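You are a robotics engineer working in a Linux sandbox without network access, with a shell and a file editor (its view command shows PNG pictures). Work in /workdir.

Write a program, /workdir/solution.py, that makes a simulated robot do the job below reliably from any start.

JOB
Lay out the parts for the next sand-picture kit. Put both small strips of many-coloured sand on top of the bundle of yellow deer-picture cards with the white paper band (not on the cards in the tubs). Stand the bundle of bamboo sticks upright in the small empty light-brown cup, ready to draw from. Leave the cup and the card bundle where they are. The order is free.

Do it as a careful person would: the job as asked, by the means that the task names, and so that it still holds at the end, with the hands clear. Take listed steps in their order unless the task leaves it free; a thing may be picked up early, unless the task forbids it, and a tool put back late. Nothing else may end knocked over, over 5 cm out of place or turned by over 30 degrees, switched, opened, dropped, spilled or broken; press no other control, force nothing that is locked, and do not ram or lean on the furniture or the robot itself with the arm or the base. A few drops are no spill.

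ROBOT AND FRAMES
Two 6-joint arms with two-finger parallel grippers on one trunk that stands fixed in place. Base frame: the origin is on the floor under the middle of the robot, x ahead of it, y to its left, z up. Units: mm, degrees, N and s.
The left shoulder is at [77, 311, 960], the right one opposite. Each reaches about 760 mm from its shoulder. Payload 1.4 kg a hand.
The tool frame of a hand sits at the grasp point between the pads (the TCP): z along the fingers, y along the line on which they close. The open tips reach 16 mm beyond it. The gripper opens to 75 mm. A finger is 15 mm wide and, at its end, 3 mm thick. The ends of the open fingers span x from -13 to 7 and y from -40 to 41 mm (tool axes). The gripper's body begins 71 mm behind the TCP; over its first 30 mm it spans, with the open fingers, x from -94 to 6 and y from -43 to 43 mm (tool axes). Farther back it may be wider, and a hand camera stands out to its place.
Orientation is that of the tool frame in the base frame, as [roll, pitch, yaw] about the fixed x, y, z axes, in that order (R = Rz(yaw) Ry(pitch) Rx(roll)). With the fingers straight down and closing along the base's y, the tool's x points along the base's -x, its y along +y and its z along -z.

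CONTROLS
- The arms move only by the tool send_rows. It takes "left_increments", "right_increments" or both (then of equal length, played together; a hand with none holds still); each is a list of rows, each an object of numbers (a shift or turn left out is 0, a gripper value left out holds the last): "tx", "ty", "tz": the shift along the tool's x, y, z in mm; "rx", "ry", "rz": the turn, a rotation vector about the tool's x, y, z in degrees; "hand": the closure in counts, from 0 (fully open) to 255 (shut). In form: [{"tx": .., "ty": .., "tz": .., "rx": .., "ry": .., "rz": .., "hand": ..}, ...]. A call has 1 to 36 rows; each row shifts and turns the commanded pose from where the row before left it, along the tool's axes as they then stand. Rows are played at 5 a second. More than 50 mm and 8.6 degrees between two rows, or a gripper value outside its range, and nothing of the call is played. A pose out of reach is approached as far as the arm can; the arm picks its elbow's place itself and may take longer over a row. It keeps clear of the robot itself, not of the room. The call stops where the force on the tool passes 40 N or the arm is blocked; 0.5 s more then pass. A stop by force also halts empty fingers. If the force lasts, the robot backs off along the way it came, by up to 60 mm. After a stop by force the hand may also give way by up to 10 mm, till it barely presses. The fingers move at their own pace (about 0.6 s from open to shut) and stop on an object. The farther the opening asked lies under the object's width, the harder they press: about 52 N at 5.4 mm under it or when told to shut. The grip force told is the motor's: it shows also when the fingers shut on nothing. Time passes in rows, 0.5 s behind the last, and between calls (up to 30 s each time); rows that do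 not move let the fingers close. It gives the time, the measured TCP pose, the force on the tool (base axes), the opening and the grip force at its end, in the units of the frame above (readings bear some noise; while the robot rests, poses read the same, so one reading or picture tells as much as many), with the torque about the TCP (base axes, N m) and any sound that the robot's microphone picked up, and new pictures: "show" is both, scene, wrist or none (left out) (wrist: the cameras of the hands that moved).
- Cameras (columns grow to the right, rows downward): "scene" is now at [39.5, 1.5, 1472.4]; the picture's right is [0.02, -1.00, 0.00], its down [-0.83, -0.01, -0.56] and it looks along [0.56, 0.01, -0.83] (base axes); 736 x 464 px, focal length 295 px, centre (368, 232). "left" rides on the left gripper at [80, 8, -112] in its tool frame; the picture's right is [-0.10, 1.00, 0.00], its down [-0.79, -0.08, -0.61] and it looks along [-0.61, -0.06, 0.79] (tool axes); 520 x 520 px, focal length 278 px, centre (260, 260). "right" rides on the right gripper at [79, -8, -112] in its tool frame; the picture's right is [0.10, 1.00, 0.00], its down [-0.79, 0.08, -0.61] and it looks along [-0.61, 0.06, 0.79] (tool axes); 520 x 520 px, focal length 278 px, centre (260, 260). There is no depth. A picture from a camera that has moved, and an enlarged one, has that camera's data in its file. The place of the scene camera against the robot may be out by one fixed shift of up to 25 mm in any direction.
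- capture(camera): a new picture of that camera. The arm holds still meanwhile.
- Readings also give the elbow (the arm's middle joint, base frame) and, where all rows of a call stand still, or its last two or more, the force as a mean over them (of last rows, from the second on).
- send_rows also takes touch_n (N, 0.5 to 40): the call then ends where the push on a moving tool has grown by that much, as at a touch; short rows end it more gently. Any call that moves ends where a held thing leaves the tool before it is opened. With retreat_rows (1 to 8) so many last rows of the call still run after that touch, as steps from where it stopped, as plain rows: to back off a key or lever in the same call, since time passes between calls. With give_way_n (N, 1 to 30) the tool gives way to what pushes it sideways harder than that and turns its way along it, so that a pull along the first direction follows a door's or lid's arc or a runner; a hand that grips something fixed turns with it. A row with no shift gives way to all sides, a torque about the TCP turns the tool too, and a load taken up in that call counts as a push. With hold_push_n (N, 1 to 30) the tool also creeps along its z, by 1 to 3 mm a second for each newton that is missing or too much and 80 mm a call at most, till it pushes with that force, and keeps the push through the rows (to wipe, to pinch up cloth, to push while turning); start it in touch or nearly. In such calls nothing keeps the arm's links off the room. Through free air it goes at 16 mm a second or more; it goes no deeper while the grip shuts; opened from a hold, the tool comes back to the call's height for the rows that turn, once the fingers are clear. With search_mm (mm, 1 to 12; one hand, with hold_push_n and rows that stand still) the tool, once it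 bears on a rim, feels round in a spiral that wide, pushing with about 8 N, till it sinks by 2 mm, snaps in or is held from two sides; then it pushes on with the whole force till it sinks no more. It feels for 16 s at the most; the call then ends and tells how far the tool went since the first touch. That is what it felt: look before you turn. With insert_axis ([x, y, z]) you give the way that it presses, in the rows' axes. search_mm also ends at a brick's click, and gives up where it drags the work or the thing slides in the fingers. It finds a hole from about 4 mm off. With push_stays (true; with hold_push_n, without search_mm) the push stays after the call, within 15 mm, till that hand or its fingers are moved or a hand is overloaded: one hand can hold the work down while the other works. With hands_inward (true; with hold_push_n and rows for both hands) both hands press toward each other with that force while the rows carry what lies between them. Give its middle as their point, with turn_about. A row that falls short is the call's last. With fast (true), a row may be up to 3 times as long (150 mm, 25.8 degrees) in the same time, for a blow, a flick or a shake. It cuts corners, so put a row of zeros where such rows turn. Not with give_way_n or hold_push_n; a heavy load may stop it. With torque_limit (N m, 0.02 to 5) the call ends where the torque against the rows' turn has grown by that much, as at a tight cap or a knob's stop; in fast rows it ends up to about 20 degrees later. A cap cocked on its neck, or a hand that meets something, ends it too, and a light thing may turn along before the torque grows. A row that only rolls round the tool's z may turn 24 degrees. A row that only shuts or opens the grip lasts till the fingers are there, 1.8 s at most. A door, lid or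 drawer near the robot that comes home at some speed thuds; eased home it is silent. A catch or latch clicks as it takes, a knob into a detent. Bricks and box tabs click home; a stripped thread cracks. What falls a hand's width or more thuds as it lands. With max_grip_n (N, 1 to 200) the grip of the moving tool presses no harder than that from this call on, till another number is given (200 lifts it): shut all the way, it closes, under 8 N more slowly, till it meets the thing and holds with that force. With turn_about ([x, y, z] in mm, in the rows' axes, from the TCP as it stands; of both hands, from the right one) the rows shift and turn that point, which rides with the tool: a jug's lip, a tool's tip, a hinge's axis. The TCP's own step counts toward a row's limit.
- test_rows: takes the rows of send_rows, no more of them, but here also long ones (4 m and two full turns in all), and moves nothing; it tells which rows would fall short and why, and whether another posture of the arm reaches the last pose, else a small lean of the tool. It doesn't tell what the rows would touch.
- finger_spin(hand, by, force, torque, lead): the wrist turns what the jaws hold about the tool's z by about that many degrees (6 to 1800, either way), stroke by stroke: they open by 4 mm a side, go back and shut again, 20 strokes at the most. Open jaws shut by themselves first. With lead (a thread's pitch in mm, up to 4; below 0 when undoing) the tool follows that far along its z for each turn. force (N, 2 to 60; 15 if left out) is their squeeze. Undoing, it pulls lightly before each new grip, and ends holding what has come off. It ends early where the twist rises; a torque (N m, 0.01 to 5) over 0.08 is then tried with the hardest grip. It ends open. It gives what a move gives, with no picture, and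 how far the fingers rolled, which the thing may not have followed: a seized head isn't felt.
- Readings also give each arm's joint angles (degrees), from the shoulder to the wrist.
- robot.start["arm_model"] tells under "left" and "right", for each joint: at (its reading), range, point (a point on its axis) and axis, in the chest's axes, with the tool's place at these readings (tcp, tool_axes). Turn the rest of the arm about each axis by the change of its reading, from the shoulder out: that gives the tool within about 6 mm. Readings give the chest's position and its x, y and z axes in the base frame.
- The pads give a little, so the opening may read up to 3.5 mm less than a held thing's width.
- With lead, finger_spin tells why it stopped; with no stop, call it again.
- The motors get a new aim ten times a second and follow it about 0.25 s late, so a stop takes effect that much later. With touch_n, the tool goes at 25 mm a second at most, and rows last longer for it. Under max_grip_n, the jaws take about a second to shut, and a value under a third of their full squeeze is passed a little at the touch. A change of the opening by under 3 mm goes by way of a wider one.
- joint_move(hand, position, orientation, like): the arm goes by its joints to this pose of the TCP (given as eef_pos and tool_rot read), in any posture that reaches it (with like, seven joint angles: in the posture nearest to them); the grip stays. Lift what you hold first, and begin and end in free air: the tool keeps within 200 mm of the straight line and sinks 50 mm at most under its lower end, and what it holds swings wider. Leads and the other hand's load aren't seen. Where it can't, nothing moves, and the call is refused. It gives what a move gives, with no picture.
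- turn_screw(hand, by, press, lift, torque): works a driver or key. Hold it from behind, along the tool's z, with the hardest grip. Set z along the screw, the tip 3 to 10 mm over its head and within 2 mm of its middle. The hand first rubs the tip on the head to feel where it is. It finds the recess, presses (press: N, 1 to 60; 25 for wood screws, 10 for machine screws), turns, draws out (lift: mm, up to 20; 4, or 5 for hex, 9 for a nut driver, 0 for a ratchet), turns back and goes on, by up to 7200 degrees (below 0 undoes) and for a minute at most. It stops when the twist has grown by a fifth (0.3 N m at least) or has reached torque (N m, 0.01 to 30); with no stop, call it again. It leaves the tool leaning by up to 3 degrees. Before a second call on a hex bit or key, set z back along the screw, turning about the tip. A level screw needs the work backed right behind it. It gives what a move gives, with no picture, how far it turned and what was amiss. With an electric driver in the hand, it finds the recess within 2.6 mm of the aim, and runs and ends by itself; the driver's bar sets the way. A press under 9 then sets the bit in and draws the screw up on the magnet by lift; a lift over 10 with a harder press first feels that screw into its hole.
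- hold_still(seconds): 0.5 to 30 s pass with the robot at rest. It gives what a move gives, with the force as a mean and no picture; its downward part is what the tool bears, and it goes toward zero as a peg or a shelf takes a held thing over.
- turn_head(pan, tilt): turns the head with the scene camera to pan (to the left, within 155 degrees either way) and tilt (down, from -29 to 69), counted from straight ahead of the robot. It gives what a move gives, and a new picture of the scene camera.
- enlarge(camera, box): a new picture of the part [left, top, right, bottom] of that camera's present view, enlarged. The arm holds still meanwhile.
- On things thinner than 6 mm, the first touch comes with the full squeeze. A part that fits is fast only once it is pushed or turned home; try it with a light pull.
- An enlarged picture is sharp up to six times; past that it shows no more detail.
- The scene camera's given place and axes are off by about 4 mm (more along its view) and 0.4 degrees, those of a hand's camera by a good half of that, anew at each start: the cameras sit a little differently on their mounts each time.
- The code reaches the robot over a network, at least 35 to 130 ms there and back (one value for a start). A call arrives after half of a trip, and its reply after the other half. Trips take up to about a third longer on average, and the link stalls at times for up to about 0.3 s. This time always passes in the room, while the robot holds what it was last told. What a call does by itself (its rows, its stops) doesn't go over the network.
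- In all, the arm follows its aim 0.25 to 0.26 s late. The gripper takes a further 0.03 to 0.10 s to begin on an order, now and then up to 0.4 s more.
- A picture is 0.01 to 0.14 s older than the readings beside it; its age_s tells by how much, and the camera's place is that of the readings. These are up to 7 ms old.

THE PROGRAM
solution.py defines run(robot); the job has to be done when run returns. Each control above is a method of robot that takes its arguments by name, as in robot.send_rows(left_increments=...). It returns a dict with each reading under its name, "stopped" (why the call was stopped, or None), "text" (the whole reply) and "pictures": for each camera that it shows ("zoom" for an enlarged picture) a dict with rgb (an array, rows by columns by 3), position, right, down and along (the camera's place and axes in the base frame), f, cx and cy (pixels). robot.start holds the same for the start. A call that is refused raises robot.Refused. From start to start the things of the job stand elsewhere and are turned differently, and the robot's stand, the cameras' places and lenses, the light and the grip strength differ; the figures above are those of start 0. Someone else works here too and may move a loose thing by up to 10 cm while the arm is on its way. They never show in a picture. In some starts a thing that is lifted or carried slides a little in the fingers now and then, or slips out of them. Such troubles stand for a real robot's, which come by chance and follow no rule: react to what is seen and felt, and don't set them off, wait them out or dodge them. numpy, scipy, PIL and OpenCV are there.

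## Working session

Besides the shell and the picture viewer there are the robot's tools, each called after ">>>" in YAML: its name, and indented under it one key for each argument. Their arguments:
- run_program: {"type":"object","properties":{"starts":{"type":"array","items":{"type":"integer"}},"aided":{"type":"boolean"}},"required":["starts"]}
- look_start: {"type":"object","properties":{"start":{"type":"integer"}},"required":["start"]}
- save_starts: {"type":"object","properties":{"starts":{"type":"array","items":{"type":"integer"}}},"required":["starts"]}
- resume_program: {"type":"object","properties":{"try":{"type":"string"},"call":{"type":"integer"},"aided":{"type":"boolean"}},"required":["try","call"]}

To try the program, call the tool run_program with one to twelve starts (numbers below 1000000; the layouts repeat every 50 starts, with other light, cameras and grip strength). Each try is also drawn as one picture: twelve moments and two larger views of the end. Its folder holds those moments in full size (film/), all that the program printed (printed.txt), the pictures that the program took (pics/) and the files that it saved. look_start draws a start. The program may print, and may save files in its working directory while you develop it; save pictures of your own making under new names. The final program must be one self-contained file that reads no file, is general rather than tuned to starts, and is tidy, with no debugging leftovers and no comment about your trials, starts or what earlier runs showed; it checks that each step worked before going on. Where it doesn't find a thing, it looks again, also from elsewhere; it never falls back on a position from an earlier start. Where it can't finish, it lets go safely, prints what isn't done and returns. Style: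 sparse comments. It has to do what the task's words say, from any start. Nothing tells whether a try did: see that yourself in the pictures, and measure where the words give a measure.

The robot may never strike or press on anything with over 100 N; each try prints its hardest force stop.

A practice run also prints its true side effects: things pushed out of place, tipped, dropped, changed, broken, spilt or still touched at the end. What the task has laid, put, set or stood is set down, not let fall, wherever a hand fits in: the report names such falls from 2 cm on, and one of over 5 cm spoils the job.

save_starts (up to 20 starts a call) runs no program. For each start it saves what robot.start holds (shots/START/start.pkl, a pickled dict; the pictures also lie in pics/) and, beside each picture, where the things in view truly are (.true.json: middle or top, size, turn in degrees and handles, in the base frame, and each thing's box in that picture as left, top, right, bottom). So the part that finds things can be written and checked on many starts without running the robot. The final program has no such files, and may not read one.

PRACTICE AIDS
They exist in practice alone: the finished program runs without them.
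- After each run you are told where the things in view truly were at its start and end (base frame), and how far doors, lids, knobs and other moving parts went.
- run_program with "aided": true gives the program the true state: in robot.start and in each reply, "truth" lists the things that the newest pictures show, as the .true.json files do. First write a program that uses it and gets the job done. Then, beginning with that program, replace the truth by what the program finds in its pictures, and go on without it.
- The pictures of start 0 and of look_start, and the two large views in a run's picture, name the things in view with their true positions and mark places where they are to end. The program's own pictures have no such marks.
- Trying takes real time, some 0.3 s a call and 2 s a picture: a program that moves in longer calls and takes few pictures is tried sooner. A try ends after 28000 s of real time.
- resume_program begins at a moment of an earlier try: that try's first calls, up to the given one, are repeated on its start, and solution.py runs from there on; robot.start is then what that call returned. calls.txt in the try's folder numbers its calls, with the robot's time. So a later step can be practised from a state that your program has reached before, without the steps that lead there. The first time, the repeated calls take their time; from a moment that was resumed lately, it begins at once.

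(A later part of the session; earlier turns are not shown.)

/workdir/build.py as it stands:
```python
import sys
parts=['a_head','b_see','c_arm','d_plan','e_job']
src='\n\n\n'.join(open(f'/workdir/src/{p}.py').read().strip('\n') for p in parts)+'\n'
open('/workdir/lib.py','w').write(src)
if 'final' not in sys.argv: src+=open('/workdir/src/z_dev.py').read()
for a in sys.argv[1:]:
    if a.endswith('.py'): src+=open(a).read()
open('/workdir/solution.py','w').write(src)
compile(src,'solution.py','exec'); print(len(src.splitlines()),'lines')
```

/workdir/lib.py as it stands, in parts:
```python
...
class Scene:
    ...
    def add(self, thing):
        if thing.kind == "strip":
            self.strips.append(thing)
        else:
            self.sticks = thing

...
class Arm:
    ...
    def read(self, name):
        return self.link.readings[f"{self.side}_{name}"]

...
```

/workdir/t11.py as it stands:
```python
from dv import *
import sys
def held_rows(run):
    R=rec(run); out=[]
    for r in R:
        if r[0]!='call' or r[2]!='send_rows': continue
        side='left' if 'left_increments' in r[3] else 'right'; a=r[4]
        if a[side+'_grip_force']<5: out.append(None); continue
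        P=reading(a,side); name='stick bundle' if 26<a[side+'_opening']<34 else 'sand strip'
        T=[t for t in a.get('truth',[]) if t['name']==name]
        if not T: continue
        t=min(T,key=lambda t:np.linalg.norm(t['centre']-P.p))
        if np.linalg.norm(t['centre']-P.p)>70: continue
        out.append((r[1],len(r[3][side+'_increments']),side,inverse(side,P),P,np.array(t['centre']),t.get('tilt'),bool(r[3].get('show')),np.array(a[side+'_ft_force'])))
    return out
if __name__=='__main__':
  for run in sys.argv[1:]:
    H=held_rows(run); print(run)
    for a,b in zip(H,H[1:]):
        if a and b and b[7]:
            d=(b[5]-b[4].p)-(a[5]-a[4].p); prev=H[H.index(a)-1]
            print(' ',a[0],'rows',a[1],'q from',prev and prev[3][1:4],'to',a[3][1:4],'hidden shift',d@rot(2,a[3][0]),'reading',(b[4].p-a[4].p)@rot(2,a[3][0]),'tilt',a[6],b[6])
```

```bash
cd /workdir && cat src/d_plan.py src/e_job.py
```

```text
@dataclass(frozen=True)
class Grasp:
    """How a hand takes a thing: turned against its heading, leaning, with the fingertips ahead of and over its foot."""
    cost: float
    width: float
    spare: float
    turn: float
    lean: float
    ahead: float
    height: float
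    skew: float = 0.0

    @property
    def opening(self):
        return min(self.width + self.spare + 0.4 * abs(self.skew), OPEN)

    def pose(self, thing):
        heading = thing.heading + self.turn
        return fingertips_at(thing.foot + self.ahead * level(heading) + self.height * UP, heading + self.skew, self.lean)

    def load(self, thing):
        """The thing in tool axes, once the closing fingers have squared it."""
        return replace(self, skew=0).pose(thing).grips(thing)


def strip_grasps():
    ways = ((STRIP[1], (0, 180), (0, -13, 13, -19), (0, -10, 10, -20, 20, -30, 30)),
            (STRIP[0], (90, 270), (0, -5), (0, -7, 7, -14, 14)))
    for width, *choices in ways:
        for turning, ahead, skew, spare, lean in product(*choices, (20, 12), LEANS):
            cost = (lean / 22) ** 2 * (3 if lean < 0 else 1) + (20 - spare) / 6
            cost += 2.5 + abs(ahead) / 3 + abs(skew) / 4 if width == STRIP[0] else abs(ahead) / 8 + abs(skew) / 6
            yield Grasp(cost, width, spare, turning, lean, ahead, 0.5, skew)


def upright_grasps():
    for turning, spare, lean in product(range(0, 360, 15), (36, 18), LEANS):
        yield Grasp((lean / 25) ** 2 + (36 - spare) / 9, STICKS_WIDTH, spare, turning, lean, 0, 49)


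def lying_grasps():
    for turning, along, spare, lean in product((0, 180), (47, 33, 19), (26, 14), LEANS):
        cost = (26 - spare) / 9 + (47 - along) / 7
        yield Grasp(cost, STICKS_WIDTH, spare, turning, lean, (-along if turning else along) + 0.1 * lean, -10.5)


LEANS = (-28, -23, -17, -9, 0, 8, 15, 21, 27, 32, 36, 40, 43, 46, 48)
STRIP_GRASPS, UPRIGHT_GRASPS, LYING_GRASPS = (
    sorted(grasps(), key=lambda g: g.cost) for grasps in (strip_grasps, upright_grasps, lying_grasps))
PLAIN_GRASPS = [g for g in STRIP_GRASPS if (g.ahead, g.skew, g.spare) == (0, 0, 20) and g.lean in (-17, 0, 21, 32, 43)]
END_GRASPS = [g for g in LYING_GRASPS if (g.cost, g.turn, g.lean) == (0, 180, 46)]


def approach_height(thing, support):
    """From how high the hand comes straight down to take or put the thing."""
    if thing.kind == "strip":
        return 14.0
    return CUP_HEIGHT + 6 if support is not None else 28.0


def tightness(arm, pose, opening, thing, ignore=None):
    """A cost for taking or putting the thing at this hand pose; infinite if the arm cannot."""
    if (leeway := arm.leeway(pose)) < 0:
        return np.inf
    support = arm.scene.support(thing)
    height = approach_height(thing, support)
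    leeway = min(leeway, arm.leeway(pose.shifted(height + 2)), arm.leeway(pose.shifted(height, 40)))
    room, load = 99 if leeway >= 0 else -1, pose.grips(thing)
    for rise in (0, height / 2, height + 2, height + 24):
        if room >= 1.5:
            higher = pose.shifted(rise) if rise < height + 3 else arm.above(pose, rise, opening)
            room = min(room, arm.clearance(higher, opening, (thing, support, ignore)), arm.own_room(higher, opening, load))
    if room < 1.5:
        return np.inf
    failures = sum(distance(pose, failed) < 0.5 for failed in arm.failed)
    return max(8 - leeway, 0) / 4 + max(9 - room, 0) / 2 + (arm.solve(pose)[5] / 150) ** 2 + 3 * failures


def distance(a, b):
    return np.linalg.norm(a.p - b.p) / 100 + np.linalg.norm(turn_between(a.R, b.R)) / 40


def ranked(slots):
    """Slots are (cost, the thing as it would stand there)."""
    return sorted((slot for slot in slots if slot[0] < np.inf), key=lambda slot: slot[0])


def turned(slots, angles):
    return [(cost, replace(thing, axes=rot(2, angle) @ thing.axes)) for cost, thing in slots for angle in angles]


def crowding(gap):
    return max(16 - gap, 0) / 4 + max(6 - gap, 0) if gap > 2 else np.inf


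def card_places(cards):
    for angle, u, v in product(range(0, 180, 15), (0, -7, 7, -14, 14, -21, 21, -28, 28, -35, 35, -42, 42), (0, -9, 9, -18, 18, -24, 24)):
        margin = (CARDS[:2] / 2 - np.abs([u, v]) - abs(rot(2, angle)[:2, :2]) @ STRIP[:2] / 2).min()
        if margin > -1:
            cost = max(11 - margin, 0) / 3 + max(3 - margin, 0) / 2 + abs(angle - 90) / 90 + (u * u + v * v) / 1500
            yield cost, Thing("strip", cards.foot + cards.axes @ [u, v, CARDS[2]], cards.axes @ rot(2, angle))


def card_slots(arms, strip):
    """Places on the cards that are clear of a strip lying there, or leave a good one to the strip that follows."""
    scene = arms[0].scene
    others = [s for s in scene.strips if s is not strip]
    lying = [s for s in others if scene.support(s) is not None]
    slots = ranked((cost + sum(crowding(gap_between(slot, s)) for s in lying), slot) for cost, slot in card_places(scene.cards))
    if others and not lying:
        slots = ranked((cost + awkwardness(arms, slot, strip, PLAIN_GRASPS), slot) for cost, slot in slots)
        slots = ranked((cost + second_best(slot, slots), slot) for cost, slot in slots) or slots
    return turned(slots, (0, 180))


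def awkwardness(arms, slot, thing, grasps):
    least = np.inf
    for grasp, arm in product(grasps, arms):
        if grasp.cost < least - 1:
            least = min(least, grasp.cost + tightness(arm, grasp.pose(slot), grasp.width + RELEASE, slot, thing))
    return least


def second_best(first, slots):
    least = np.inf
    for cost, slot in slots:
        if cost < least and apart(first.foot, slot.foot) > STRIP[1] + 6:
            least = min(least, cost + crowding(gap_between(first, slot) - 4))
    return least


def cup_slots(cup):
    return turned([(0.0, Thing("sticks", cup.foot + CUP_FLOOR * UP, np.eye(3)))], range(0, 360, 15))


def counter_slots(arms, thing, toward):
    """Bare spots between places where things have stood, which are sure to be on the counter."""
    scene = arms[0].scene
    cells = {tuple(np.rint((a + (b - a) * t)[:2] / 25) * 25) for a, b in product(scene.places, repeat=2) for t in (0, 0.25, 0.5)}
    points = np.array([[x, y, TABLE] for x, y in sorted(cells)])
    room = np.min([scene.room_at(points)] + [distance_to(t, points) for t in scene.things if t is not thing], 0)
    spots = ranked((apart(p, toward) / 60, p) for p in points[room > 50])
    slots = turned([(cost, Thing(thing.kind, p, np.eye(3))) for cost, p in spots[:25] + spots[25::4]], range(0, 360, 30))
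    if not thing.upright:
        # If it cannot be stood up in one go, it is first laid where a hand can come at its top end.
        for (cost, p), heading in product(spots[::len(spots) // 30 + 1], range(120, 241, 30)):
            laid = replace(lying_sticks([*p[:2], heading]), axes=rot(2, heading - thing.heading) @ thing.axes)
            slots.append((20 + cost / 3 + awkwardness(arms, laid, thing, END_GRASPS), laid))
    return ranked(slots)


def pose_for(load, goal):
    """The hand pose that brings a held thing to the goal."""
    R = goal.axes @ load.axes.T
    return Pose(goal.foot - R @ load.foot, R)


def best_goal(arm, load, width, slots, ignore=None, bound=np.inf):
    """(cost, goal) of the best slot for a held thing."""
    choice = np.inf, None
    for cost, goal in slots:
        if cost >= min(choice[0], bound):
            break
        cost += tightness(arm, pose_for(load, goal).shifted(1), width + RELEASE, goal, ignore)
        if cost < choice[0]:
            choice = cost, goal
    return choice


def plan(arms, thing, slots):
    """(arm, grasp) for taking the thing so that the same hand can put it in one of the slots, or None."""
    grasps = STRIP_GRASPS if thing.kind == "strip" else UPRIGHT_GRASPS if thing.upright else LYING_GRASPS
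    least, choice, puts = np.inf, None, {}
    for grasp, arm in product(grasps, arms):
        if not slots or grasp.cost + slots[0][0] >= least:
            break
        cost = grasp.cost + apart(SHOULDER[arm.side], thing.foot) / 1000 + tightness(arm, grasp.pose(thing), grasp.opening, thing)
        if cost + slots[0][0] < least:
            key = arm.side, grasp.width, grasp.lean, grasp.ahead
            if key not in puts:
                puts[key] = best_goal(arm, grasp.load(thing), grasp.width, slots, thing, least - grasp.cost)[0]
            if cost + puts[key] < least:
                least, choice = cost + puts[key], (arm, grasp)
    return choice


def overlook(arm, point, heading):
    """A pose from which the hand camera sees the point, as nearly as possible at that heading."""
    for lean, angle in sorted(product(range(0, 41, 10), range(-180, 180, 20)), key=lambda o: 2 * o[0] + abs(o[1])):
        R = rot(2, heading + angle) @ rot(1, 180 - lean)
        pose = Pose(point - R @ [-20, 0, 150], R)
        if arm.leeway(pose) > 4 and arm.clearance(pose, OPEN, floor=True) > 25:
            return pose
    raise Setback(f"the {arm.side} hand cannot look there")
class Job:
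    ROUNDS, ATTEMPTS = 16, 6

    def __init__(self, robot):
        self.link, self.scene = Link(robot), Scene()
        self.arms = [Arm(self.link, side, self.scene) for side in SHOULDER]
        self.attempts = []

    def head_view(self):
        """The head camera's picture at twice its resolution."""
        picture = self.link.call("turn_head", pan=0, tilt=62)["pictures"]["scene"]
        h, w = (size // 2 for size in picture["rgb"].shape[:2])
        parts = [[self.link.call("enlarge", camera="scene", box=[x, y, x + w, y + h])["pictures"]["zoom"]
                  for x in (0, w)] for y in (0, h)]
        rgb = np.vstack([np.hstack([part["rgb"] for part in row]) for row in parts])
        view = View({**picture, "rgb": rgb, **{key: parts[0][0][key] for key in ("f", "cx", "cy")}})
        if self.link.tiles is None:
            self.link.tiles = Tiles(view)
            self.scene.base = base_shift(view.moved(*self.link.tiles.correction))
            for arm in self.arms:
                arm.offsets[6:] = self.scene.base
        return self.scene.behind_plate(view.moved(*self.link.tiles.correction))

    def survey(self):
        """Find everything anew from the head, and with the hand cameras what it cannot see."""
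        for arm in self.arms:
            arm.park()
        scene, views = self.scene, [self.head_view()]
        before = scene.things + [scene.dropped] * (scene.dropped is not None)
        scene.observe(views)
        if scene.missing:
            self.search(views, [t.foot for t in before if t.kind in scene.missing])

    def search(self, views, hints):
        scene = self.scene
        middle, visible = np.mean(scene.places or [[400, 0, TABLE]], 0), views[0].visible
        points = grid((60, 200, 380, 560), np.arange(-720, 721, 180), [TABLE])
        points = [p for p in points if scene.room_at(p) > 40 and (p[0] > PLATE[1, 0] or abs(p[1]) > PLATE[1, 1])]
        points.sort(key=lambda p: apart(p, middle) + 400 * visible[views[0].pixels(p + grid((-60, 0, 60), (-60, 0, 60), [0]))].mean())
        for point in (hints + points)[:10]:
            arm = self.nearest_arm(point)
            if scene.missing and apart(SHOULDER[arm.side], point) < REACH - 150:
                for other in self.arms:
                    if other is not arm:
                        other.park()
                with suppress(Setback):
                    view = self.look_at(arm, point)
                    if arm.aligned:
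                        views.append(view)
                        scene.observe(views)
        for arm in self.arms:
            arm.park()

    def nearest_arm(self, point):
        return min(self.arms, key=lambda arm: apart(SHOULDER[arm.side], point))

    @staticmethod
    def look_at(arm, point, heading=None):
        arm.travel(overlook(arm, point, heading_of(point - SHOULDER[arm.side]) if heading is None else heading), OPEN)
        return arm.look()

    def calibrate(self, arm, toward):
        """Look at the fingertips over the counter until they have shown up clearly once."""
        shoulder = SHOULDER[arm.side]
        for angle in (0, 25, -25, 50, -50):
            if not arm.shifts:
                with suppress(Setback):
                    self.look_at(arm, np.array([*shoulder[:2], TABLE]) + 330 * level(heading_of(toward - shoulder) + angle))

    def find_again(self, view, thing, within, angle):
        """Update the thing from a hand view; if only the head has seen it time after time, go by that."""
        others = [s for s in self.scene.strips if s is not thing]
        seen = find_strips(view, self.scene.cards) if thing.kind == "strip" else [find_sticks(view, thing)]
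        seen = [t for t in seen if t is not None and all(apart(t.foot, s.foot) > 12 for s in others)]
        found = min(seen, key=lambda t: apart(t.foot, thing.foot), default=None)
        if found and apart(found.foot, thing.foot) < within and np.linalg.norm(turn_between(found.axes, thing.axes)) <= angle:
            thing.foot, thing.axes = found.foot, found.axes
            self.scene.seat_sticks()
        elif self.tries(thing, 15) < 3:
            raise Setback(f"the {NAMES[thing.kind]} is not where it was")

    def goal_slots(self, thing):
        if thing.kind == "strip":
            return card_slots(self.arms, thing)
        return cup_slots(self.scene.cup) if thing.upright else []

    def choose(self, arms, thing, slots):
        """(arm, grasp, slots) for going straight to the goal, or else to a spot nearer to it."""
        if choice := plan(arms, thing, slots):
            return *choice, slots
        slots = counter_slots(self.arms, thing, self.scene.goal_of(thing).foot)
        return *(plan(arms, thing, slots) or (None, None)), slots

    def bring(self, thing):
        slots = self.goal_slots(thing)
        arm, grasp, _ = self.choose(self.arms, thing, slots)
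        if arm is None:
            # An arm's reach is known exactly only once it has taken a picture.
            arm = min(self.arms, key=lambda a: apart(SHOULDER[a.side], thing.foot) + 100 * a.aligned)
        self.calibrate(arm, thing.foot)
        arm.aim = grasp and grasp.pose(thing)
        self.find_again(self.look_at(arm, thing.middle, grasp and thing.heading + grasp.turn), thing, 130, 180)
        _, grasp, slots = self.choose([arm], thing, slots if thing.upright else [])
        if grasp is None:
            raise Setback(f"the {arm.side} hand cannot take the {NAMES[thing.kind]}")
        self.take(arm, thing, grasp)
        self.put(arm, slots)

    def take(self, arm, thing, grasp):
        scene = self.scene
        height = approach_height(thing, None)
        arm.aim = grasp.pose(thing)
        arm.travel(arm.above(arm.aim, height + 24, OPEN))
        view = arm.look()
        # From here a lying bundle may show only its end.
        if thing.upright:
            self.find_again(view, thing, 14, 14)
        pose = grasp.pose(thing)
        arm.set_opening(grasp.opening)
        arm.settle(pose.shifted(height), 2, 3)
        if thing.kind == "strip":
            # A strip is so flat that the fingertips have to rest on what it lies on.
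            arm.lower(pose.shifted(4))
            arm.touch_down()
        elif arm.lower(pose) < 7:
            arm.settle(pose)
        if arm.pose.p[2] - pose.p[2] > 3.5:
            raise Setback(f"the fingers did not get down beside the {NAMES[thing.kind]}")
        if not arm.grip(15 if thing.kind == "strip" else 20, grasp.width - 8, grasp.width + 5):
            raise Setback(f"the fingers missed the {NAMES[thing.kind]}")
        arm.load = grasp.load(thing) if thing.kind == "strip" else arm.pose.grips(thing)
        in_cup = thing.kind == "sticks" and scene.support(thing) is not None
        scene.remove(thing)
        arm.lift(36 + 30 * in_cup, 16 + 36 * in_cup)

    def check_goal(self, arm, goal):
        """The goal as the hand camera now sees it, or None if what it rests on has been moved."""
        scene, view = self.scene, arm.look()
        support = scene.support(goal)
        strips = [s for s in scene.strips if scene.support(s) is not None]
        cover = np.any([view.silhouette(t.grown(1.15)) for t in (arm.pose.carries(arm.load), *strips)], 0)
        if support is None:
            if coloured_share(view, goal.grown(1.8), cover, 0) > 0.2:
                raise Setback("the spot is not bare")
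            return goal
        found = (find_cards if support.kind == "cards" else find_cup)(view, support, cover)
        if found is None or found.score < 0.85 or found.seen < 0.35:
            if coloured_share(view, support.points, cover, 1) < 0.5:
                raise Setback(f"the {NAMES[support.kind]} is not where it was")
            return goal
        angle, shift = wrap(found.heading - support.heading, 180), apart(found.foot, support.foot)
        goal = Pose(found.foot, rot(2, angle)).carries(replace(goal, foot=goal.foot - support.foot))
        support.foot, support.axes = found.foot, rot(2, angle) @ support.axes
        if shift < 10 and abs(angle) < 10:
            return goal
        if support.kind == "cards":
            seen = [s for s in find_strips(view, support) if not cover[view.pixels(s.middle)]]
            scene.strips = [s for s in scene.strips if s not in strips] + [s for s in seen if scene.support(s) is not None]
        return None

    def put(self, arm, slots):
        scene = self.scene
        for _ in range(3):
            goal = best_goal(arm, arm.load, arm.held_width, slots)[1]
            if goal is None:
                raise Setback(f"the {arm.side} hand has no place for the {NAMES[arm.load.kind]}")
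            height = approach_height(goal, scene.support(goal))
            arm.aim = pose_for(arm.load, goal)
            arm.travel(arm.above(arm.aim, height + 19, arm.opening))
            if (checked := self.check_goal(arm, goal)) is not None:
                break
            slots = self.goal_slots(goal)
        else:
            raise Setback("the goal keeps moving")
        pose = pose_for(arm.load, checked)
        arm.settle(pose.shifted(height), 1.8, 3)
        if arm.lower(pose.shifted(-1)) > 14:
            arm.lift(height / 2 + 16)
            raise Setback(f"the {NAMES[goal.kind]} met something on its way down")
        arm.release()
        scene.add(checked)
        arm.lift(36 if goal.kind == "strip" else 50)
        arm.aim = None

    def free_hands(self):
        """Set down what is still held, and take the fingers away from whatever they are at."""
        for arm in self.arms:
            if arm.load is not None:
                held = arm.pose.carries(arm.load)
                with suppress(Setback):
                    self.put(arm, counter_slots(self.arms, held, held.foot))
            if arm.load is not None:
                arm.lower(arm.pose.shifted(TABLE - arm.pose.carries(arm.load).points[:, 2].min()))
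            if arm.load is not None or arm.clearance(arm.pose, arm.opening, floor=True) < 8:
                arm.release()
                arm.lift(50)

    def tries(self, thing, within=60):
        return sum(apart(thing.foot, p) < within for p in self.attempts)

    def next_thing(self):
        """What is still to be brought and has been tried least."""
        things = [t for t in self.scene.out_of_place if self.scene.goal_of(t) is not None]
        return min((t for t in things if self.tries(t) < self.ATTEMPTS), key=self.tries, default=None)

    def work(self):
        for number in range(self.ROUNDS + 3):
            try:
                self.free_hands()
                self.survey()
                if (thing := self.next_thing()) is None or number >= self.ROUNDS:
                    break
                self.attempts.append(thing.foot)
                self.bring(thing)
            except (Setback, ValueError, cv2.error) as setback:
                print(f"Trying again: {setback}.")
                for arm in self.arms:
                    if arm.aim is not None:
                        arm.failed.append(arm.aim)
                        arm.aim = None
        for kind in self.scene.missing:
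            print(f"Not done: a {NAMES[kind]} was not found.")
        for thing in self.scene.out_of_place:
            print(f"Not done: a {NAMES[thing.kind]} is not in its place.")


def run(robot):
    Job(robot).work()
```

```bash
cd /workdir && cat src/z_dev.py src/i_drop.py sub.py summ.py; ls runs | tail -20
```

```text
# ---- development logging (not part of the final file)
import pickle, sys, traceback, time as _time
np.set_printoptions(precision=1, suppress=True, linewidth=220)
_LOG = open("log.txt", "w"); _REC = []; _N = [0]; _TRUTH = {}
def log(*a):
    print(*a, file=_LOG, flush=True)
def _strip(reply):
    r = {k: v for k, v in reply.items() if k != "pictures"}
    r["pictures"] = {c: {k: v for k, v in p.items() if k != "rgb"} for c, p in (reply.get("pictures") or {}).items()}
    return r
def _who():
    return ">".join(f.name for f in traceback.extract_stack()[:-2] if f.name not in ("wrapped", "_call", "send", "run", "<module>") and "solution" in f.filename)
_call0 = Link.call
def _call(self, name, **a):
    _N[0] += 1
    try:
        r = _call0(self, name, **a)
    except Setback as e:
        log(_N[0], "REFUSED", e); _N[0] -= 1
        raise
    _REC.append(("call", _N[0], name, a, _strip(r)))
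    if r.get("stopped"):
        log(_N[0], "STOPPED", r["stopped"])
    if "sound" in r.get("text", "") or "microphone" in r.get("text", ""):
        log(_N[0], "SOUND", [l for l in r["text"].splitlines() if "sound" in l or "microphone" in l])
    for t in r.get("truth") or []:
        if "centre" in t and t["name"] in ("sand strip", "card bundle", "stick bundle", "stick cup"):
            log("      truth", t["name"], t["centre"], t.get("yaw"), t.get("tilt")) if name == "send_rows" and a.get("show") or name == "turn_head" else None
    return r
Link.call = _call
_JOB = [None]
def _show(t):
    return None if t is None else f"{t.kind} {t.foot} h{t.heading:.0f} z{t.axes[:, 2] * 100} sc{t.score:.2f} seen{t.seen:.2f}"
def _wrap(owner, name, after):
    f = getattr(owner, name) if owner else globals()[name]
    def wrapped(*a, **k):
        t0 = _time.process_time()
        try:
            r = f(*a, **k)
        except Setback as e:
            if not getattr(e, "logged", 0):
                log("  !! SETBACK in", name, e); e.logged = 1
            raise
        after(r, a, _time.process_time() - t0)
        return r
    setattr(owner, name, wrapped) if owner else globals().__setitem__(name, wrapped)
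_wrap(Job, "__init__", lambda r, a, dt: _JOB.__setitem__(0, a[0]))
def _view_rec(v):
    return dict(position=v.position, right=v.axes[:, 0], down=v.axes[:, 1], along=v.axes[:, 2], f=v.f, cx=v.centre[0], cy=v.centre[1])
def _looked(v, a, dt):
    arm = a[0]
    log(f"{_N[0]:3d} look#{sum(r[0] == 'look' for r in _REC)} o{arm.opening:.1f} aligned={arm.aligned} off{arm.offsets} p{arm.pose.p} shift{np.median(arm.shifts, 0) if arm.shifts else None} n{len(arm.shifts)} {dt:.1f}s")
    T = lambda t: None if t is None else (t.kind, t.foot, t.axes)
    _REC.append(("look", _N[0], arm.side, _view_rec(v), (arm.pose.p, arm.pose.R), T(arm.load), arm.opening, _who(), [T(t) for t in arm.scene.things]))
_wrap(Arm, "look", _looked)
def _moved(r, a, dt):
    arm = a[0]; P = arm.pose; low = min((P.p + P.R @ [x, 0, TIP])[2] for x in (-7, 5.5)) - TABLE
    err = P.p - arm.pose_at(a[1][-1]).p
    _REC.append(("move", _N[0], _who(), err, a[1][-1] - arm.joints, arm.joints))
    log(f"{_N[0]:3d} t{arm.link.readings['clock']:.0f} {arm.side[0]} {_who()[5:][-40:]:40s} via{len(a[1]) - 1} p{P.p} err{err} tip{low:.1f} F{np.array(arm.read('ft_force'))} o{arm.opening:.1f}")
_wrap(Arm, "move", _moved)
_wrap(Arm, "grip", lambda r, a, dt: log(f"    grip {r} o{a[0].opening:.1f}"))
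_wrap(Job, "head_view", lambda v, a, dt: _REC.append(("scene", _N[0], _view_rec(v))))
for _n in ("find_cards", "find_cup", "find_sticks", "held_sticks", "held_strip"):
    if _n in globals():
        _wrap(None, _n, lambda r, a, dt, n=_n: log("    ", n, _show(r), f"{dt:.1f}s"))
_wrap(None, "find_strips", lambda r, a, dt: log("     find_strips", [_show(t) for t in r]))
_wrap(None, "plan", lambda r, a, dt: log(f"     plan {len(a[2])} slots", r and (r[0].side, r[1]), f"{dt:.1f}s"))
_wrap(None, "card_slots", lambda r, a, dt: log(f"     card_slots {len(r)} {dt:.1f}s"))
_wrap(None, "coloured_share", lambda r, a, dt: log(f"     coloured_share {r:.2f}"))
_wrap(Arm, "lower", lambda r, a, dt: log(f"     lowered to {r:.1f}"))
for _n in [n for n, f in vars(Job).items() if callable(f) and n not in ("__init__", "head_view", "look_at", "tries")]:
    _wrap(Job, _n, lambda r, a, dt: None)
_run0 = run
def run(robot):
    try:
        _run0(robot)
    except Exception:
        log(traceback.format_exc()); print("EXC", traceback.format_exc()[-400:])
    finally:
        pickle.dump(_REC, open("rec.pkl", "wb"))

# dev only: let go of the sticks and of the first strip part of the way to the goal
_done = set()
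_put0 = Job.put
def _put(self, arm, slots):
    kind = arm.load.kind
    if kind not in _done:
        _done.add(kind)
        goal = best_goal(arm, arm.load, arm.held_width, slots)[1]
        aim = pose_for(arm.load, goal)
        P = arm.pose
        t = 0.35 if kind == "sticks" else 0.5
        R = turn(rot(2, heading_of(P.p - SHOULDER[arm.side]) + np.random.default_rng(int(P.p[0])).uniform(0, 360)) @ [0, 25 if kind == "sticks" else 0, 0]) @ P.R
        mid = Pose(P.p + (aim.p - P.p) * [t, t, 0] + 10 * UP, R)
        if arm.leeway(mid) < 0: mid = Pose(mid.p, P.R)
        arm.travel(mid)
        arm.set_opening(arm.opening + 20)
        self.scene.dropped, arm.load, arm.aim = arm.pose.carries(arm.load), None, None
        raise Setback("INJECTED drop")
    return _put0(self, arm, slots)
Job.put = _put
def sub(p,a,b,n=1):
    s=open(p).read(); assert s.count(a)>=1,(p,a); open(p,'w').write(s.replace(a,b) if n==0 else s.replace(a,b,n))
def cut(p,start,end,new):
    s=open(p).read(); i=s.index(start); j=s.index(end,i+1) if end else len(s); open(p,'w').write(s[:i]+new+s[j:])
A,B,C,D,J,Z=(f'/workdir/src/{n}.py' for n in ('a_head','b_see','c_arm','d_plan','e_job','z_dev'))
import sys,re
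from t11 import *
for run in sys.argv[1:]:
    run=run.strip('/').split('/')[-1]; txt=open(f'runs/{run}/log.txt').read().splitlines(); print('==',run)
    for i,l in enumerate(txt):
        if re.search('SETBACK|STOPPED|SOUND|REFUSED|Traceback|Error|aligned=False|grip False',l): print('  ',l[:220])
    H=held_rows(run); first=None; s=''
    for a,b in zip(H,H[1:]):
        if a is None and b is not None: first=b; last=(b[5]-b[4].p)@b[4].R; lt=b[6]
        if a and b:
            rel=(b[5]-b[4].p)@b[4].R
            if np.linalg.norm(rel-last)>3 or abs(b[6]-lt)>2: print('   held change at',b[0],rel-last,'tilt',lt,'->',b[6],'J3 %.0f'%b[3][2],'look' if b[7] else '')
            last,lt=rel,b[6]
023_start14
023_start18
023_start2
023_start24
024_start24
025_start100
025_start101
025_start102
025_start103
025_start104
025_start105
025_start106
025_start107
025_start108
025_start109
025_start110
025_start111
026_start24
027_start14
028_start14
```

```bash
cd /workdir && python3 build.py && awk 'length>120 {print FILENAME": "FNR": "length}' src/[a-e]_*.py; python3 -m pyflakes lib.py 2>&1 | head; python3 - <<'E'
import re,ast
s=open('/workdir/lib.py').read()
t=ast.parse(s)
names=set()
for n in ast.walk(t):
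    if isinstance(n,(ast.FunctionDef,ast.ClassDef)): names.add(n.name)
for n in t.body:
    if isinstance(n,ast.Assign):
        for x in ast.walk(n.targets[0]):
            if isinstance(x,ast.Name): names.add(x.id)
for n in sorted(names):
    c=len(re.findall(r'\b'+n+r'\b',s))
    if c<2: print('unused',n)
E
```

```text
1547 lines
src/b_see.py: 363: 125
src/b_see.py: 431: 124
src/b_see.py: 497: 123
src/c_arm.py: 53: 121
src/c_arm.py: 82: 125
src/c_arm.py: 110: 128
src/c_arm.py: 116: 125
src/c_arm.py: 131: 128
src/c_arm.py: 161: 125
src/c_arm.py: 169: 122
src/c_arm.py: 173: 127
src/c_arm.py: 179: 122
src/c_arm.py: 249: 123
src/c_arm.py: 330: 129
src/d_plan.py: 19: 121
src/d_plan.py: 72: 123
src/d_plan.py: 97: 137
src/d_plan.py: 109: 128
src/d_plan.py: 139: 129
src/d_plan.py: 143: 121
src/d_plan.py: 177: 130
src/e_job.py: 39: 134
src/e_job.py: 68: 124
src/e_job.py: 76: 126
src/e_job.py: 158: 123
python3.13: No module named pyflakes
unused run
```

>>> run_program:
  starts: [112,113,115,116,117,118,119,121,122,123,124,125]

```text
start 112: the program ran to its end; ended at 177 s after 95 calls; force stops 0; side effects: none; picture: runs/029_start112/film.png
truly, at the start (base frame, mm): sand strip middle [332.0, 190.0, 763.0], turned -90.0 degrees; card bundle middle [255.0, 133.0, 770.0], turned 103.0 degrees; sand strip middle [482.0, 79.0, 763.0], turned -92.0 degrees; stick bundle middle [394.0, -224.0, 792.0], turned 152.0 degrees; stick cup top [348.0, -118.0, 764.0], turned 40.0 degrees; stick cup middle [348.0, -118.0, 784.0], turned 40.0 degrees; green mat middle [548.0, 436.0, 761.0]
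truly, at the end (base frame, mm): sand strip middle [277.0, 76.0, 783.0], turned 13.0 degrees; card bundle middle [281.0, 45.0, 770.0], turned 103.0 degrees; sand strip middle [289.0, 34.0, 783.0], turned 14.0 degrees; stick bundle middle [345.0, -119.0, 796.0], turned 167.0 degrees; stick cup top [348.0, -118.0, 764.0], turned 40.0 degrees; marker pen middle [327.0, -650.0, 769.0], turned -78.0 degrees
truly, parts that move: second stock drawer slides from 0 (shut) to 475 (open) mm: 0 at the start, 0 to 0 on the way, 0 at the end

start 113: the program ran to its end; ended at 155 s after 93 calls; force stops 0; side effects: none; picture: runs/029_start113/film.png
truly, at the start (base frame, mm): sand strip middle [475.0, 118.0, 763.0], turned -39.0 degrees; card bundle middle [270.0, 93.0, 770.0], turned 51.0 degrees; sand strip middle [566.0, -70.0, 763.0], turned 111.0 degrees; stick bundle middle [447.0, -206.0, 792.0], turned -42.0 degrees; stick cup top [364.0, -147.0, 764.0], turned -96.0 degrees; stick cup middle [364.0, -147.0, 784.0], turned -96.0 degrees
truly, at the end (base frame, mm): sand strip middle [279.0, 104.0, 783.0], turned -39.0 degrees; card bundle middle [270.0, 93.0, 770.0], turned 51.0 degrees; sand strip middle [252.0, 73.0, 783.0], turned 154.0 degrees; stick bundle middle [362.0, -147.0, 796.0], turned -27.0 degrees; stick cup top [364.0, -147.0, 764.0], turned -96.0 degrees

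start 115: the program ran to its end; ended at 172 s after 97 calls; force stops 0; side effects: none; picture: runs/029_start115/film.png
truly, at the start (base frame, mm): sand strip middle [644.0, 120.0, 763.0], turned 108.0 degrees; card bundle middle [351.0, 4.0, 770.0], turned -169.0 degrees; sand strip middle [595.0, -66.0, 763.0], turned -60.0 degrees; stick bundle middle [379.0, -489.0, 792.0], turned -135.0 degrees; stick cup top [420.0, -284.0, 764.0], turned -53.0 degrees; stick cup middle [420.0, -284.0, 784.0], turned -53.0 degrees; green mat middle [548.0, 436.0, 761.0]
truly, at the end (base frame, mm): sand strip middle [363.0, 6.0, 783.0], turned 100.0 degrees; card bundle middle [351.0, 4.0, 770.0], turned -169.0 degrees; sand strip middle [322.0, 1.0, 783.0], turned -80.0 degrees; stick bundle middle [416.0, -284.0, 796.0], turned -105.0 degrees; stick cup top [420.0, -284.0, 764.0], turned -53.0 degrees

start 116: the program ran to its end; ended at 155 s after 91 calls; force stops 0; side effects: none; picture: runs/029_start116/film.png
truly, at the start (base frame, mm): sand strip middle [563.0, 243.0, 763.0], turned 106.0 degrees; card bundle middle [442.0, 194.0, 770.0], turned 11.0 degrees; sand strip middle [597.0, 62.0, 763.0], turned -93.0 degrees; stick bundle middle [422.0, -244.0, 792.0], turned 27.0 degrees; stick cup top [492.0, -123.0, 764.0], turned 107.0 degrees; stick cup middle [492.0, -123.0, 784.0], turned 107.0 degrees
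truly, at the end (base frame, mm): sand strip middle [414.0, 189.0, 783.0], turned 101.0 degrees; card bundle middle [442.0, 194.0, 770.0], turned 11.0 degrees; sand strip middle [454.0, 198.0, 783.0], turned -78.0 degrees; stick bundle middle [490.0, -124.0, 796.0], turned 42.0 degrees; stick cup top [492.0, -123.0, 764.0], turned 107.0 degrees
truly, parts that move: top stock drawer slides from 0 (shut) to 475 (open) mm: 0 at the start, 0 to 0 on the way, 0 at the end; second stock drawer slides from 0 (shut) to 475 (open) mm: 0 at the start, 0 to 0 on the way, 0 at the end

start 117: the program ran to its end; ended at 160 s after 98 calls; force stops 0; side effects: none; picture: runs/029_start117/film.png
truly, at the start (base frame, mm): sand strip middle [625.0, 285.0, 763.0], turned 76.0 degrees; card bundle middle [399.0, 257.0, 770.0], turned 174.0 degrees; sand strip middle [674.0, 2.0, 763.0], turned -35.0 degrees; stick bundle middle [451.0, -321.0, 792.0], turned 30.0 degrees; stick cup top [509.0, -111.0, 764.0], turned -170.0 degrees; stick cup middle [509.0, -111.0, 784.0], turned -170.0 degrees
truly, at the end (base frame, mm): sand strip middle [421.0, 255.0, 783.0], turned 85.0 degrees; card bundle middle [399.0, 257.0, 770.0], turned 174.0 degrees; sand strip middle [371.0, 265.0, 783.0], turned -80.0 degrees; stick bundle middle [506.0, -111.0, 796.0], turned 60.0 degrees; stick cup top [509.0, -111.0, 764.0], turned -170.0 degrees
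truly, parts that move: top stock drawer slides from 0 (shut) to 475 (open) mm: 0 at the start, 0 to 0 on the way, 0 at the end; second stock drawer slides from 0 (shut) to 475 (open) mm: 0 at the start, 0 to 0 on the way, 0 at the end

start 118: the program ran to its end; ended at 174 s after 101 calls; force stops 0; side effects: none; picture: runs/029_start118/film.png
truly, at the start (base frame, mm): sand strip middle [504.0, 37.0, 763.0], turned 5.0 degrees; card bundle middle [390.0, 90.0, 770.0], turned 107.0 degrees; sand strip middle [548.0, -107.0, 763.0], turned 18.0 degrees; stick bundle middle [392.0, -257.0, 792.0], turned 45.0 degrees; stick cup top [419.0, -157.0, 764.0], turned -76.0 degrees; stick cup middle [419.0, -157.0, 784.0], turned -76.0 degrees; green mat middle [548.0, 436.0, 761.0]; small usb plug middle [396.0, 727.0, 763.0], turned -30.0 degrees
truly, at the end (base frame, mm): sand strip middle [382.0, 120.0, 783.0], turned 17.0 degrees; card bundle middle [390.0, 90.0, 770.0], turned 107.0 degrees; sand strip middle [392.0, 79.0, 783.0], turned 16.0 degrees; stick bundle middle [419.0, -156.0, 796.0], turned 75.0 degrees; stick cup top [419.0, -157.0, 764.0], turned -76.0 degrees

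start 119: the program ran to its end; ended at 162 s after 98 calls; force stops 0; side effects: none; picture: runs/029_start119/film.png
truly, at the start (base frame, mm): sand strip middle [505.0, 72.0, 763.0], turned 22.0 degrees; card bundle middle [333.0, 125.0, 770.0], turned 93.0 degrees; sand strip middle [551.0, -57.0, 763.0], turned 91.0 degrees; stick bundle middle [422.0, -391.0, 792.0], turned 169.0 degrees; stick cup top [465.0, -173.0, 764.0], turned 132.0 degrees; stick cup middle [465.0, -173.0, 784.0], turned 132.0 degrees; small usb plug middle [446.0, 677.0, 763.0], turned -30.0 degrees; green mat middle [598.0, 386.0, 761.0]; top stock drawer middle [490.0, -220.0, 614.0], slid to 0.0 (shut 0.0, open 475.0)
truly, at the end (base frame, mm): sand strip middle [331.0, 154.0, 783.0], turned 3.0 degrees; card bundle middle [333.0, 125.0, 770.0], turned 93.0 degrees; sand strip middle [329.0, 112.0, 783.0], turned 4.0 degrees; stick bundle middle [465.0, -172.0, 796.0], turned -131.0 degrees; stick cup top [465.0, -173.0, 764.0], turned 132.0 degrees
truly, parts that move: top stock drawer slides from 0 (shut) to 475 (open) mm: 0 at the start, 0 to 0 on the way, 0 at the end; second stock drawer slides from 0 (shut) to 475 (open) mm: 0 at the start, 0 to 0 on the way, 0 at the end

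start 121: the program ran to its end; ended at 172 s after 101 calls; force stops 0; side effects: none; picture: runs/029_start121/film.png
truly, at the start (base frame, mm): sand strip middle [549.0, 60.0, 763.0], turned 168.0 degrees; card bundle middle [394.0, -103.0, 770.0], turned 154.0 degrees; sand strip middle [642.0, -141.0, 763.0], turned 41.0 degrees; stick bundle middle [377.0, -362.0, 792.0], turned -19.0 degrees; stick cup top [440.0, -283.0, 764.0], turned -62.0 degrees; stick cup middle [440.0, -283.0, 784.0], turned -62.0 degrees; green mat middle [548.0, 436.0, 761.0]
truly, at the end (base frame, mm): sand strip middle [372.0, -92.0, 783.0], turned 64.0 degrees; card bundle middle [394.0, -103.0, 770.0], turned 154.0 degrees; sand strip middle [408.0, -111.0, 783.0], turned 64.0 degrees; stick bundle middle [437.0, -282.0, 796.0], turned -4.0 degrees; stick cup top [440.0, -283.0, 764.0], turned -62.0 degrees

start 122: the program ran to its end; ended at 265 s after 131 calls; force stops 0; side effects: none; picture: runs/029_start122/film.png
truly, at the start (base frame, mm): sand strip middle [622.0, 98.0, 763.0], turned 120.0 degrees; card bundle middle [381.0, -60.0, 770.0], turned -96.0 degrees; sand strip middle [654.0, 6.0, 763.0], turned -89.0 degrees; stick bundle middle [357.0, -450.0, 792.0], turned 94.0 degrees; stick cup top [389.0, -203.0, 764.0], turned 164.0 degrees; stick cup middle [389.0, -203.0, 784.0], turned 164.0 degrees; green mat middle [548.0, 436.0, 761.0]; small usb plug middle [396.0, 727.0, 763.0], turned -30.0 degrees; olive towel middle [645.0, -550.0, 781.0]
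truly, at the end (base frame, mm): sand strip middle [384.0, -36.0, 783.0], turned 174.0 degrees; card bundle middle [381.0, -60.0, 770.0], turned -96.0 degrees; sand strip middle [673.0, 12.0, 763.0], turned -113.0 degrees; stick bundle middle [388.0, -202.0, 796.0], turned 139.0 degrees; stick cup top [389.0, -203.0, 764.0], turned 164.0 degrees
Trying again: the fingers missed the sand strip.
Trying again: the left hand cannot take the sand strip.
Trying again: the left hand cannot take the sand strip.
Trying again: the left hand cannot take the sand strip.
Trying again: the left hand cannot take the sand strip.
Trying again: the left hand cannot take the sand strip.
Not done: a sand strip is not in its place.

start 123: the program ran to its end; ended at 158 s after 100 calls; force stops 0; side effects: none; picture: runs/029_start123/film.png
truly, at the start (base frame, mm): sand strip middle [667.0, 157.0, 763.0], turned 73.0 degrees; card bundle middle [452.0, 43.0, 770.0], turned -28.0 degrees; sand strip middle [581.0, 75.0, 763.0], turned 39.0 degrees; stick bundle middle [489.0, -174.0, 792.0], turned -138.0 degrees; stick cup top [384.0, -203.0, 764.0], turned -60.0 degrees; stick cup middle [384.0, -203.0, 784.0], turned -60.0 degrees; small usb plug middle [446.0, 677.0, 763.0], turned -30.0 degrees; green mat middle [598.0, 386.0, 761.0]; top stock drawer middle [490.0, -220.0, 614.0], slid to 0.0 (shut 0.0, open 475.0)
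truly, at the end (base frame, mm): sand strip middle [431.0, 51.0, 783.0], turned 61.0 degrees; card bundle middle [452.0, 43.0, 770.0], turned -28.0 degrees; sand strip middle [469.0, 32.0, 783.0], turned 62.0 degrees; stick bundle middle [389.0, -198.0, 796.0], turned -146.0 degrees; stick cup top [386.0, -201.0, 764.0], turned -62.0 degrees
truly, parts that move: top stock drawer slides from 0 (shut) to 475 (open) mm: 0 at the start, 0 to 0 on the way, 0 at the end; second stock drawer slides from 0 (shut) to 475 (open) mm: 0 at the start, 0 to 0 on the way, 0 at the end

start 124: the program ran to its end; ended at 161 s after 93 calls; force stops 0; side effects: none; picture: runs/029_start124/film.png
truly, at the start (base frame, mm): sand strip middle [338.0, 190.0, 763.0], turned -90.0 degrees; card bundle middle [274.0, 69.0, 770.0], turned 13.0 degrees; sand strip middle [462.0, 111.0, 763.0], turned -22.0 degrees; stick bundle middle [215.0, -228.0, 792.0], turned -136.0 degrees; stick cup top [327.0, -148.0, 764.0], turned -149.0 degrees; stick cup middle [327.0, -148.0, 784.0], turned -149.0 degrees
truly, at the end (base frame, mm): sand strip middle [248.0, 63.0, 783.0], turned -77.0 degrees; card bundle middle [274.0, 69.0, 770.0], turned 13.0 degrees; sand strip middle [295.0, 72.0, 783.0], turned -77.0 degrees; stick bundle middle [324.0, -150.0, 796.0], turned -91.0 degrees; stick cup top [326.0, -148.0, 764.0], turned -149.0 degrees; marker pen middle [333.0, -650.0, 769.0], turned -78.0 degrees
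truly, parts that move: top stock drawer slides from 0 (shut) to 475 (open) mm: 0 at the start, 0 to 0 on the way, 0 at the end

start 125: the program ran to its end; ended at 171 s after 98 calls; force stops 0; side effects: none; picture: runs/029_start125/film.png
truly, at the start (base frame, mm): sand strip middle [465.0, 104.0, 763.0], turned -19.0 degrees; card bundle middle [243.0, 124.0, 770.0], turned -155.0 degrees; sand strip middle [471.0, -16.0, 763.0], turned 34.0 degrees; stick bundle middle [446.0, -185.0, 792.0], turned -32.0 degrees; stick cup top [250.0, -89.0, 764.0], turned 140.0 degrees; stick cup middle [250.0, -89.0, 784.0], turned 140.0 degrees; green mat middle [548.0, 436.0, 761.0]; small usb plug middle [396.0, 727.0, 763.0], turned -30.0 degrees
truly, at the end (base frame, mm): sand strip middle [229.0, 122.0, 783.0], turned -66.0 degrees; card bundle middle [243.0, 124.0, 770.0], turned -155.0 degrees; sand strip middle [271.0, 134.0, 783.0], turned 114.0 degrees; stick bundle middle [247.0, -87.0, 796.0], turned 1.0 degrees; stick cup top [250.0, -89.0, 764.0], turned 140.0 degrees
```

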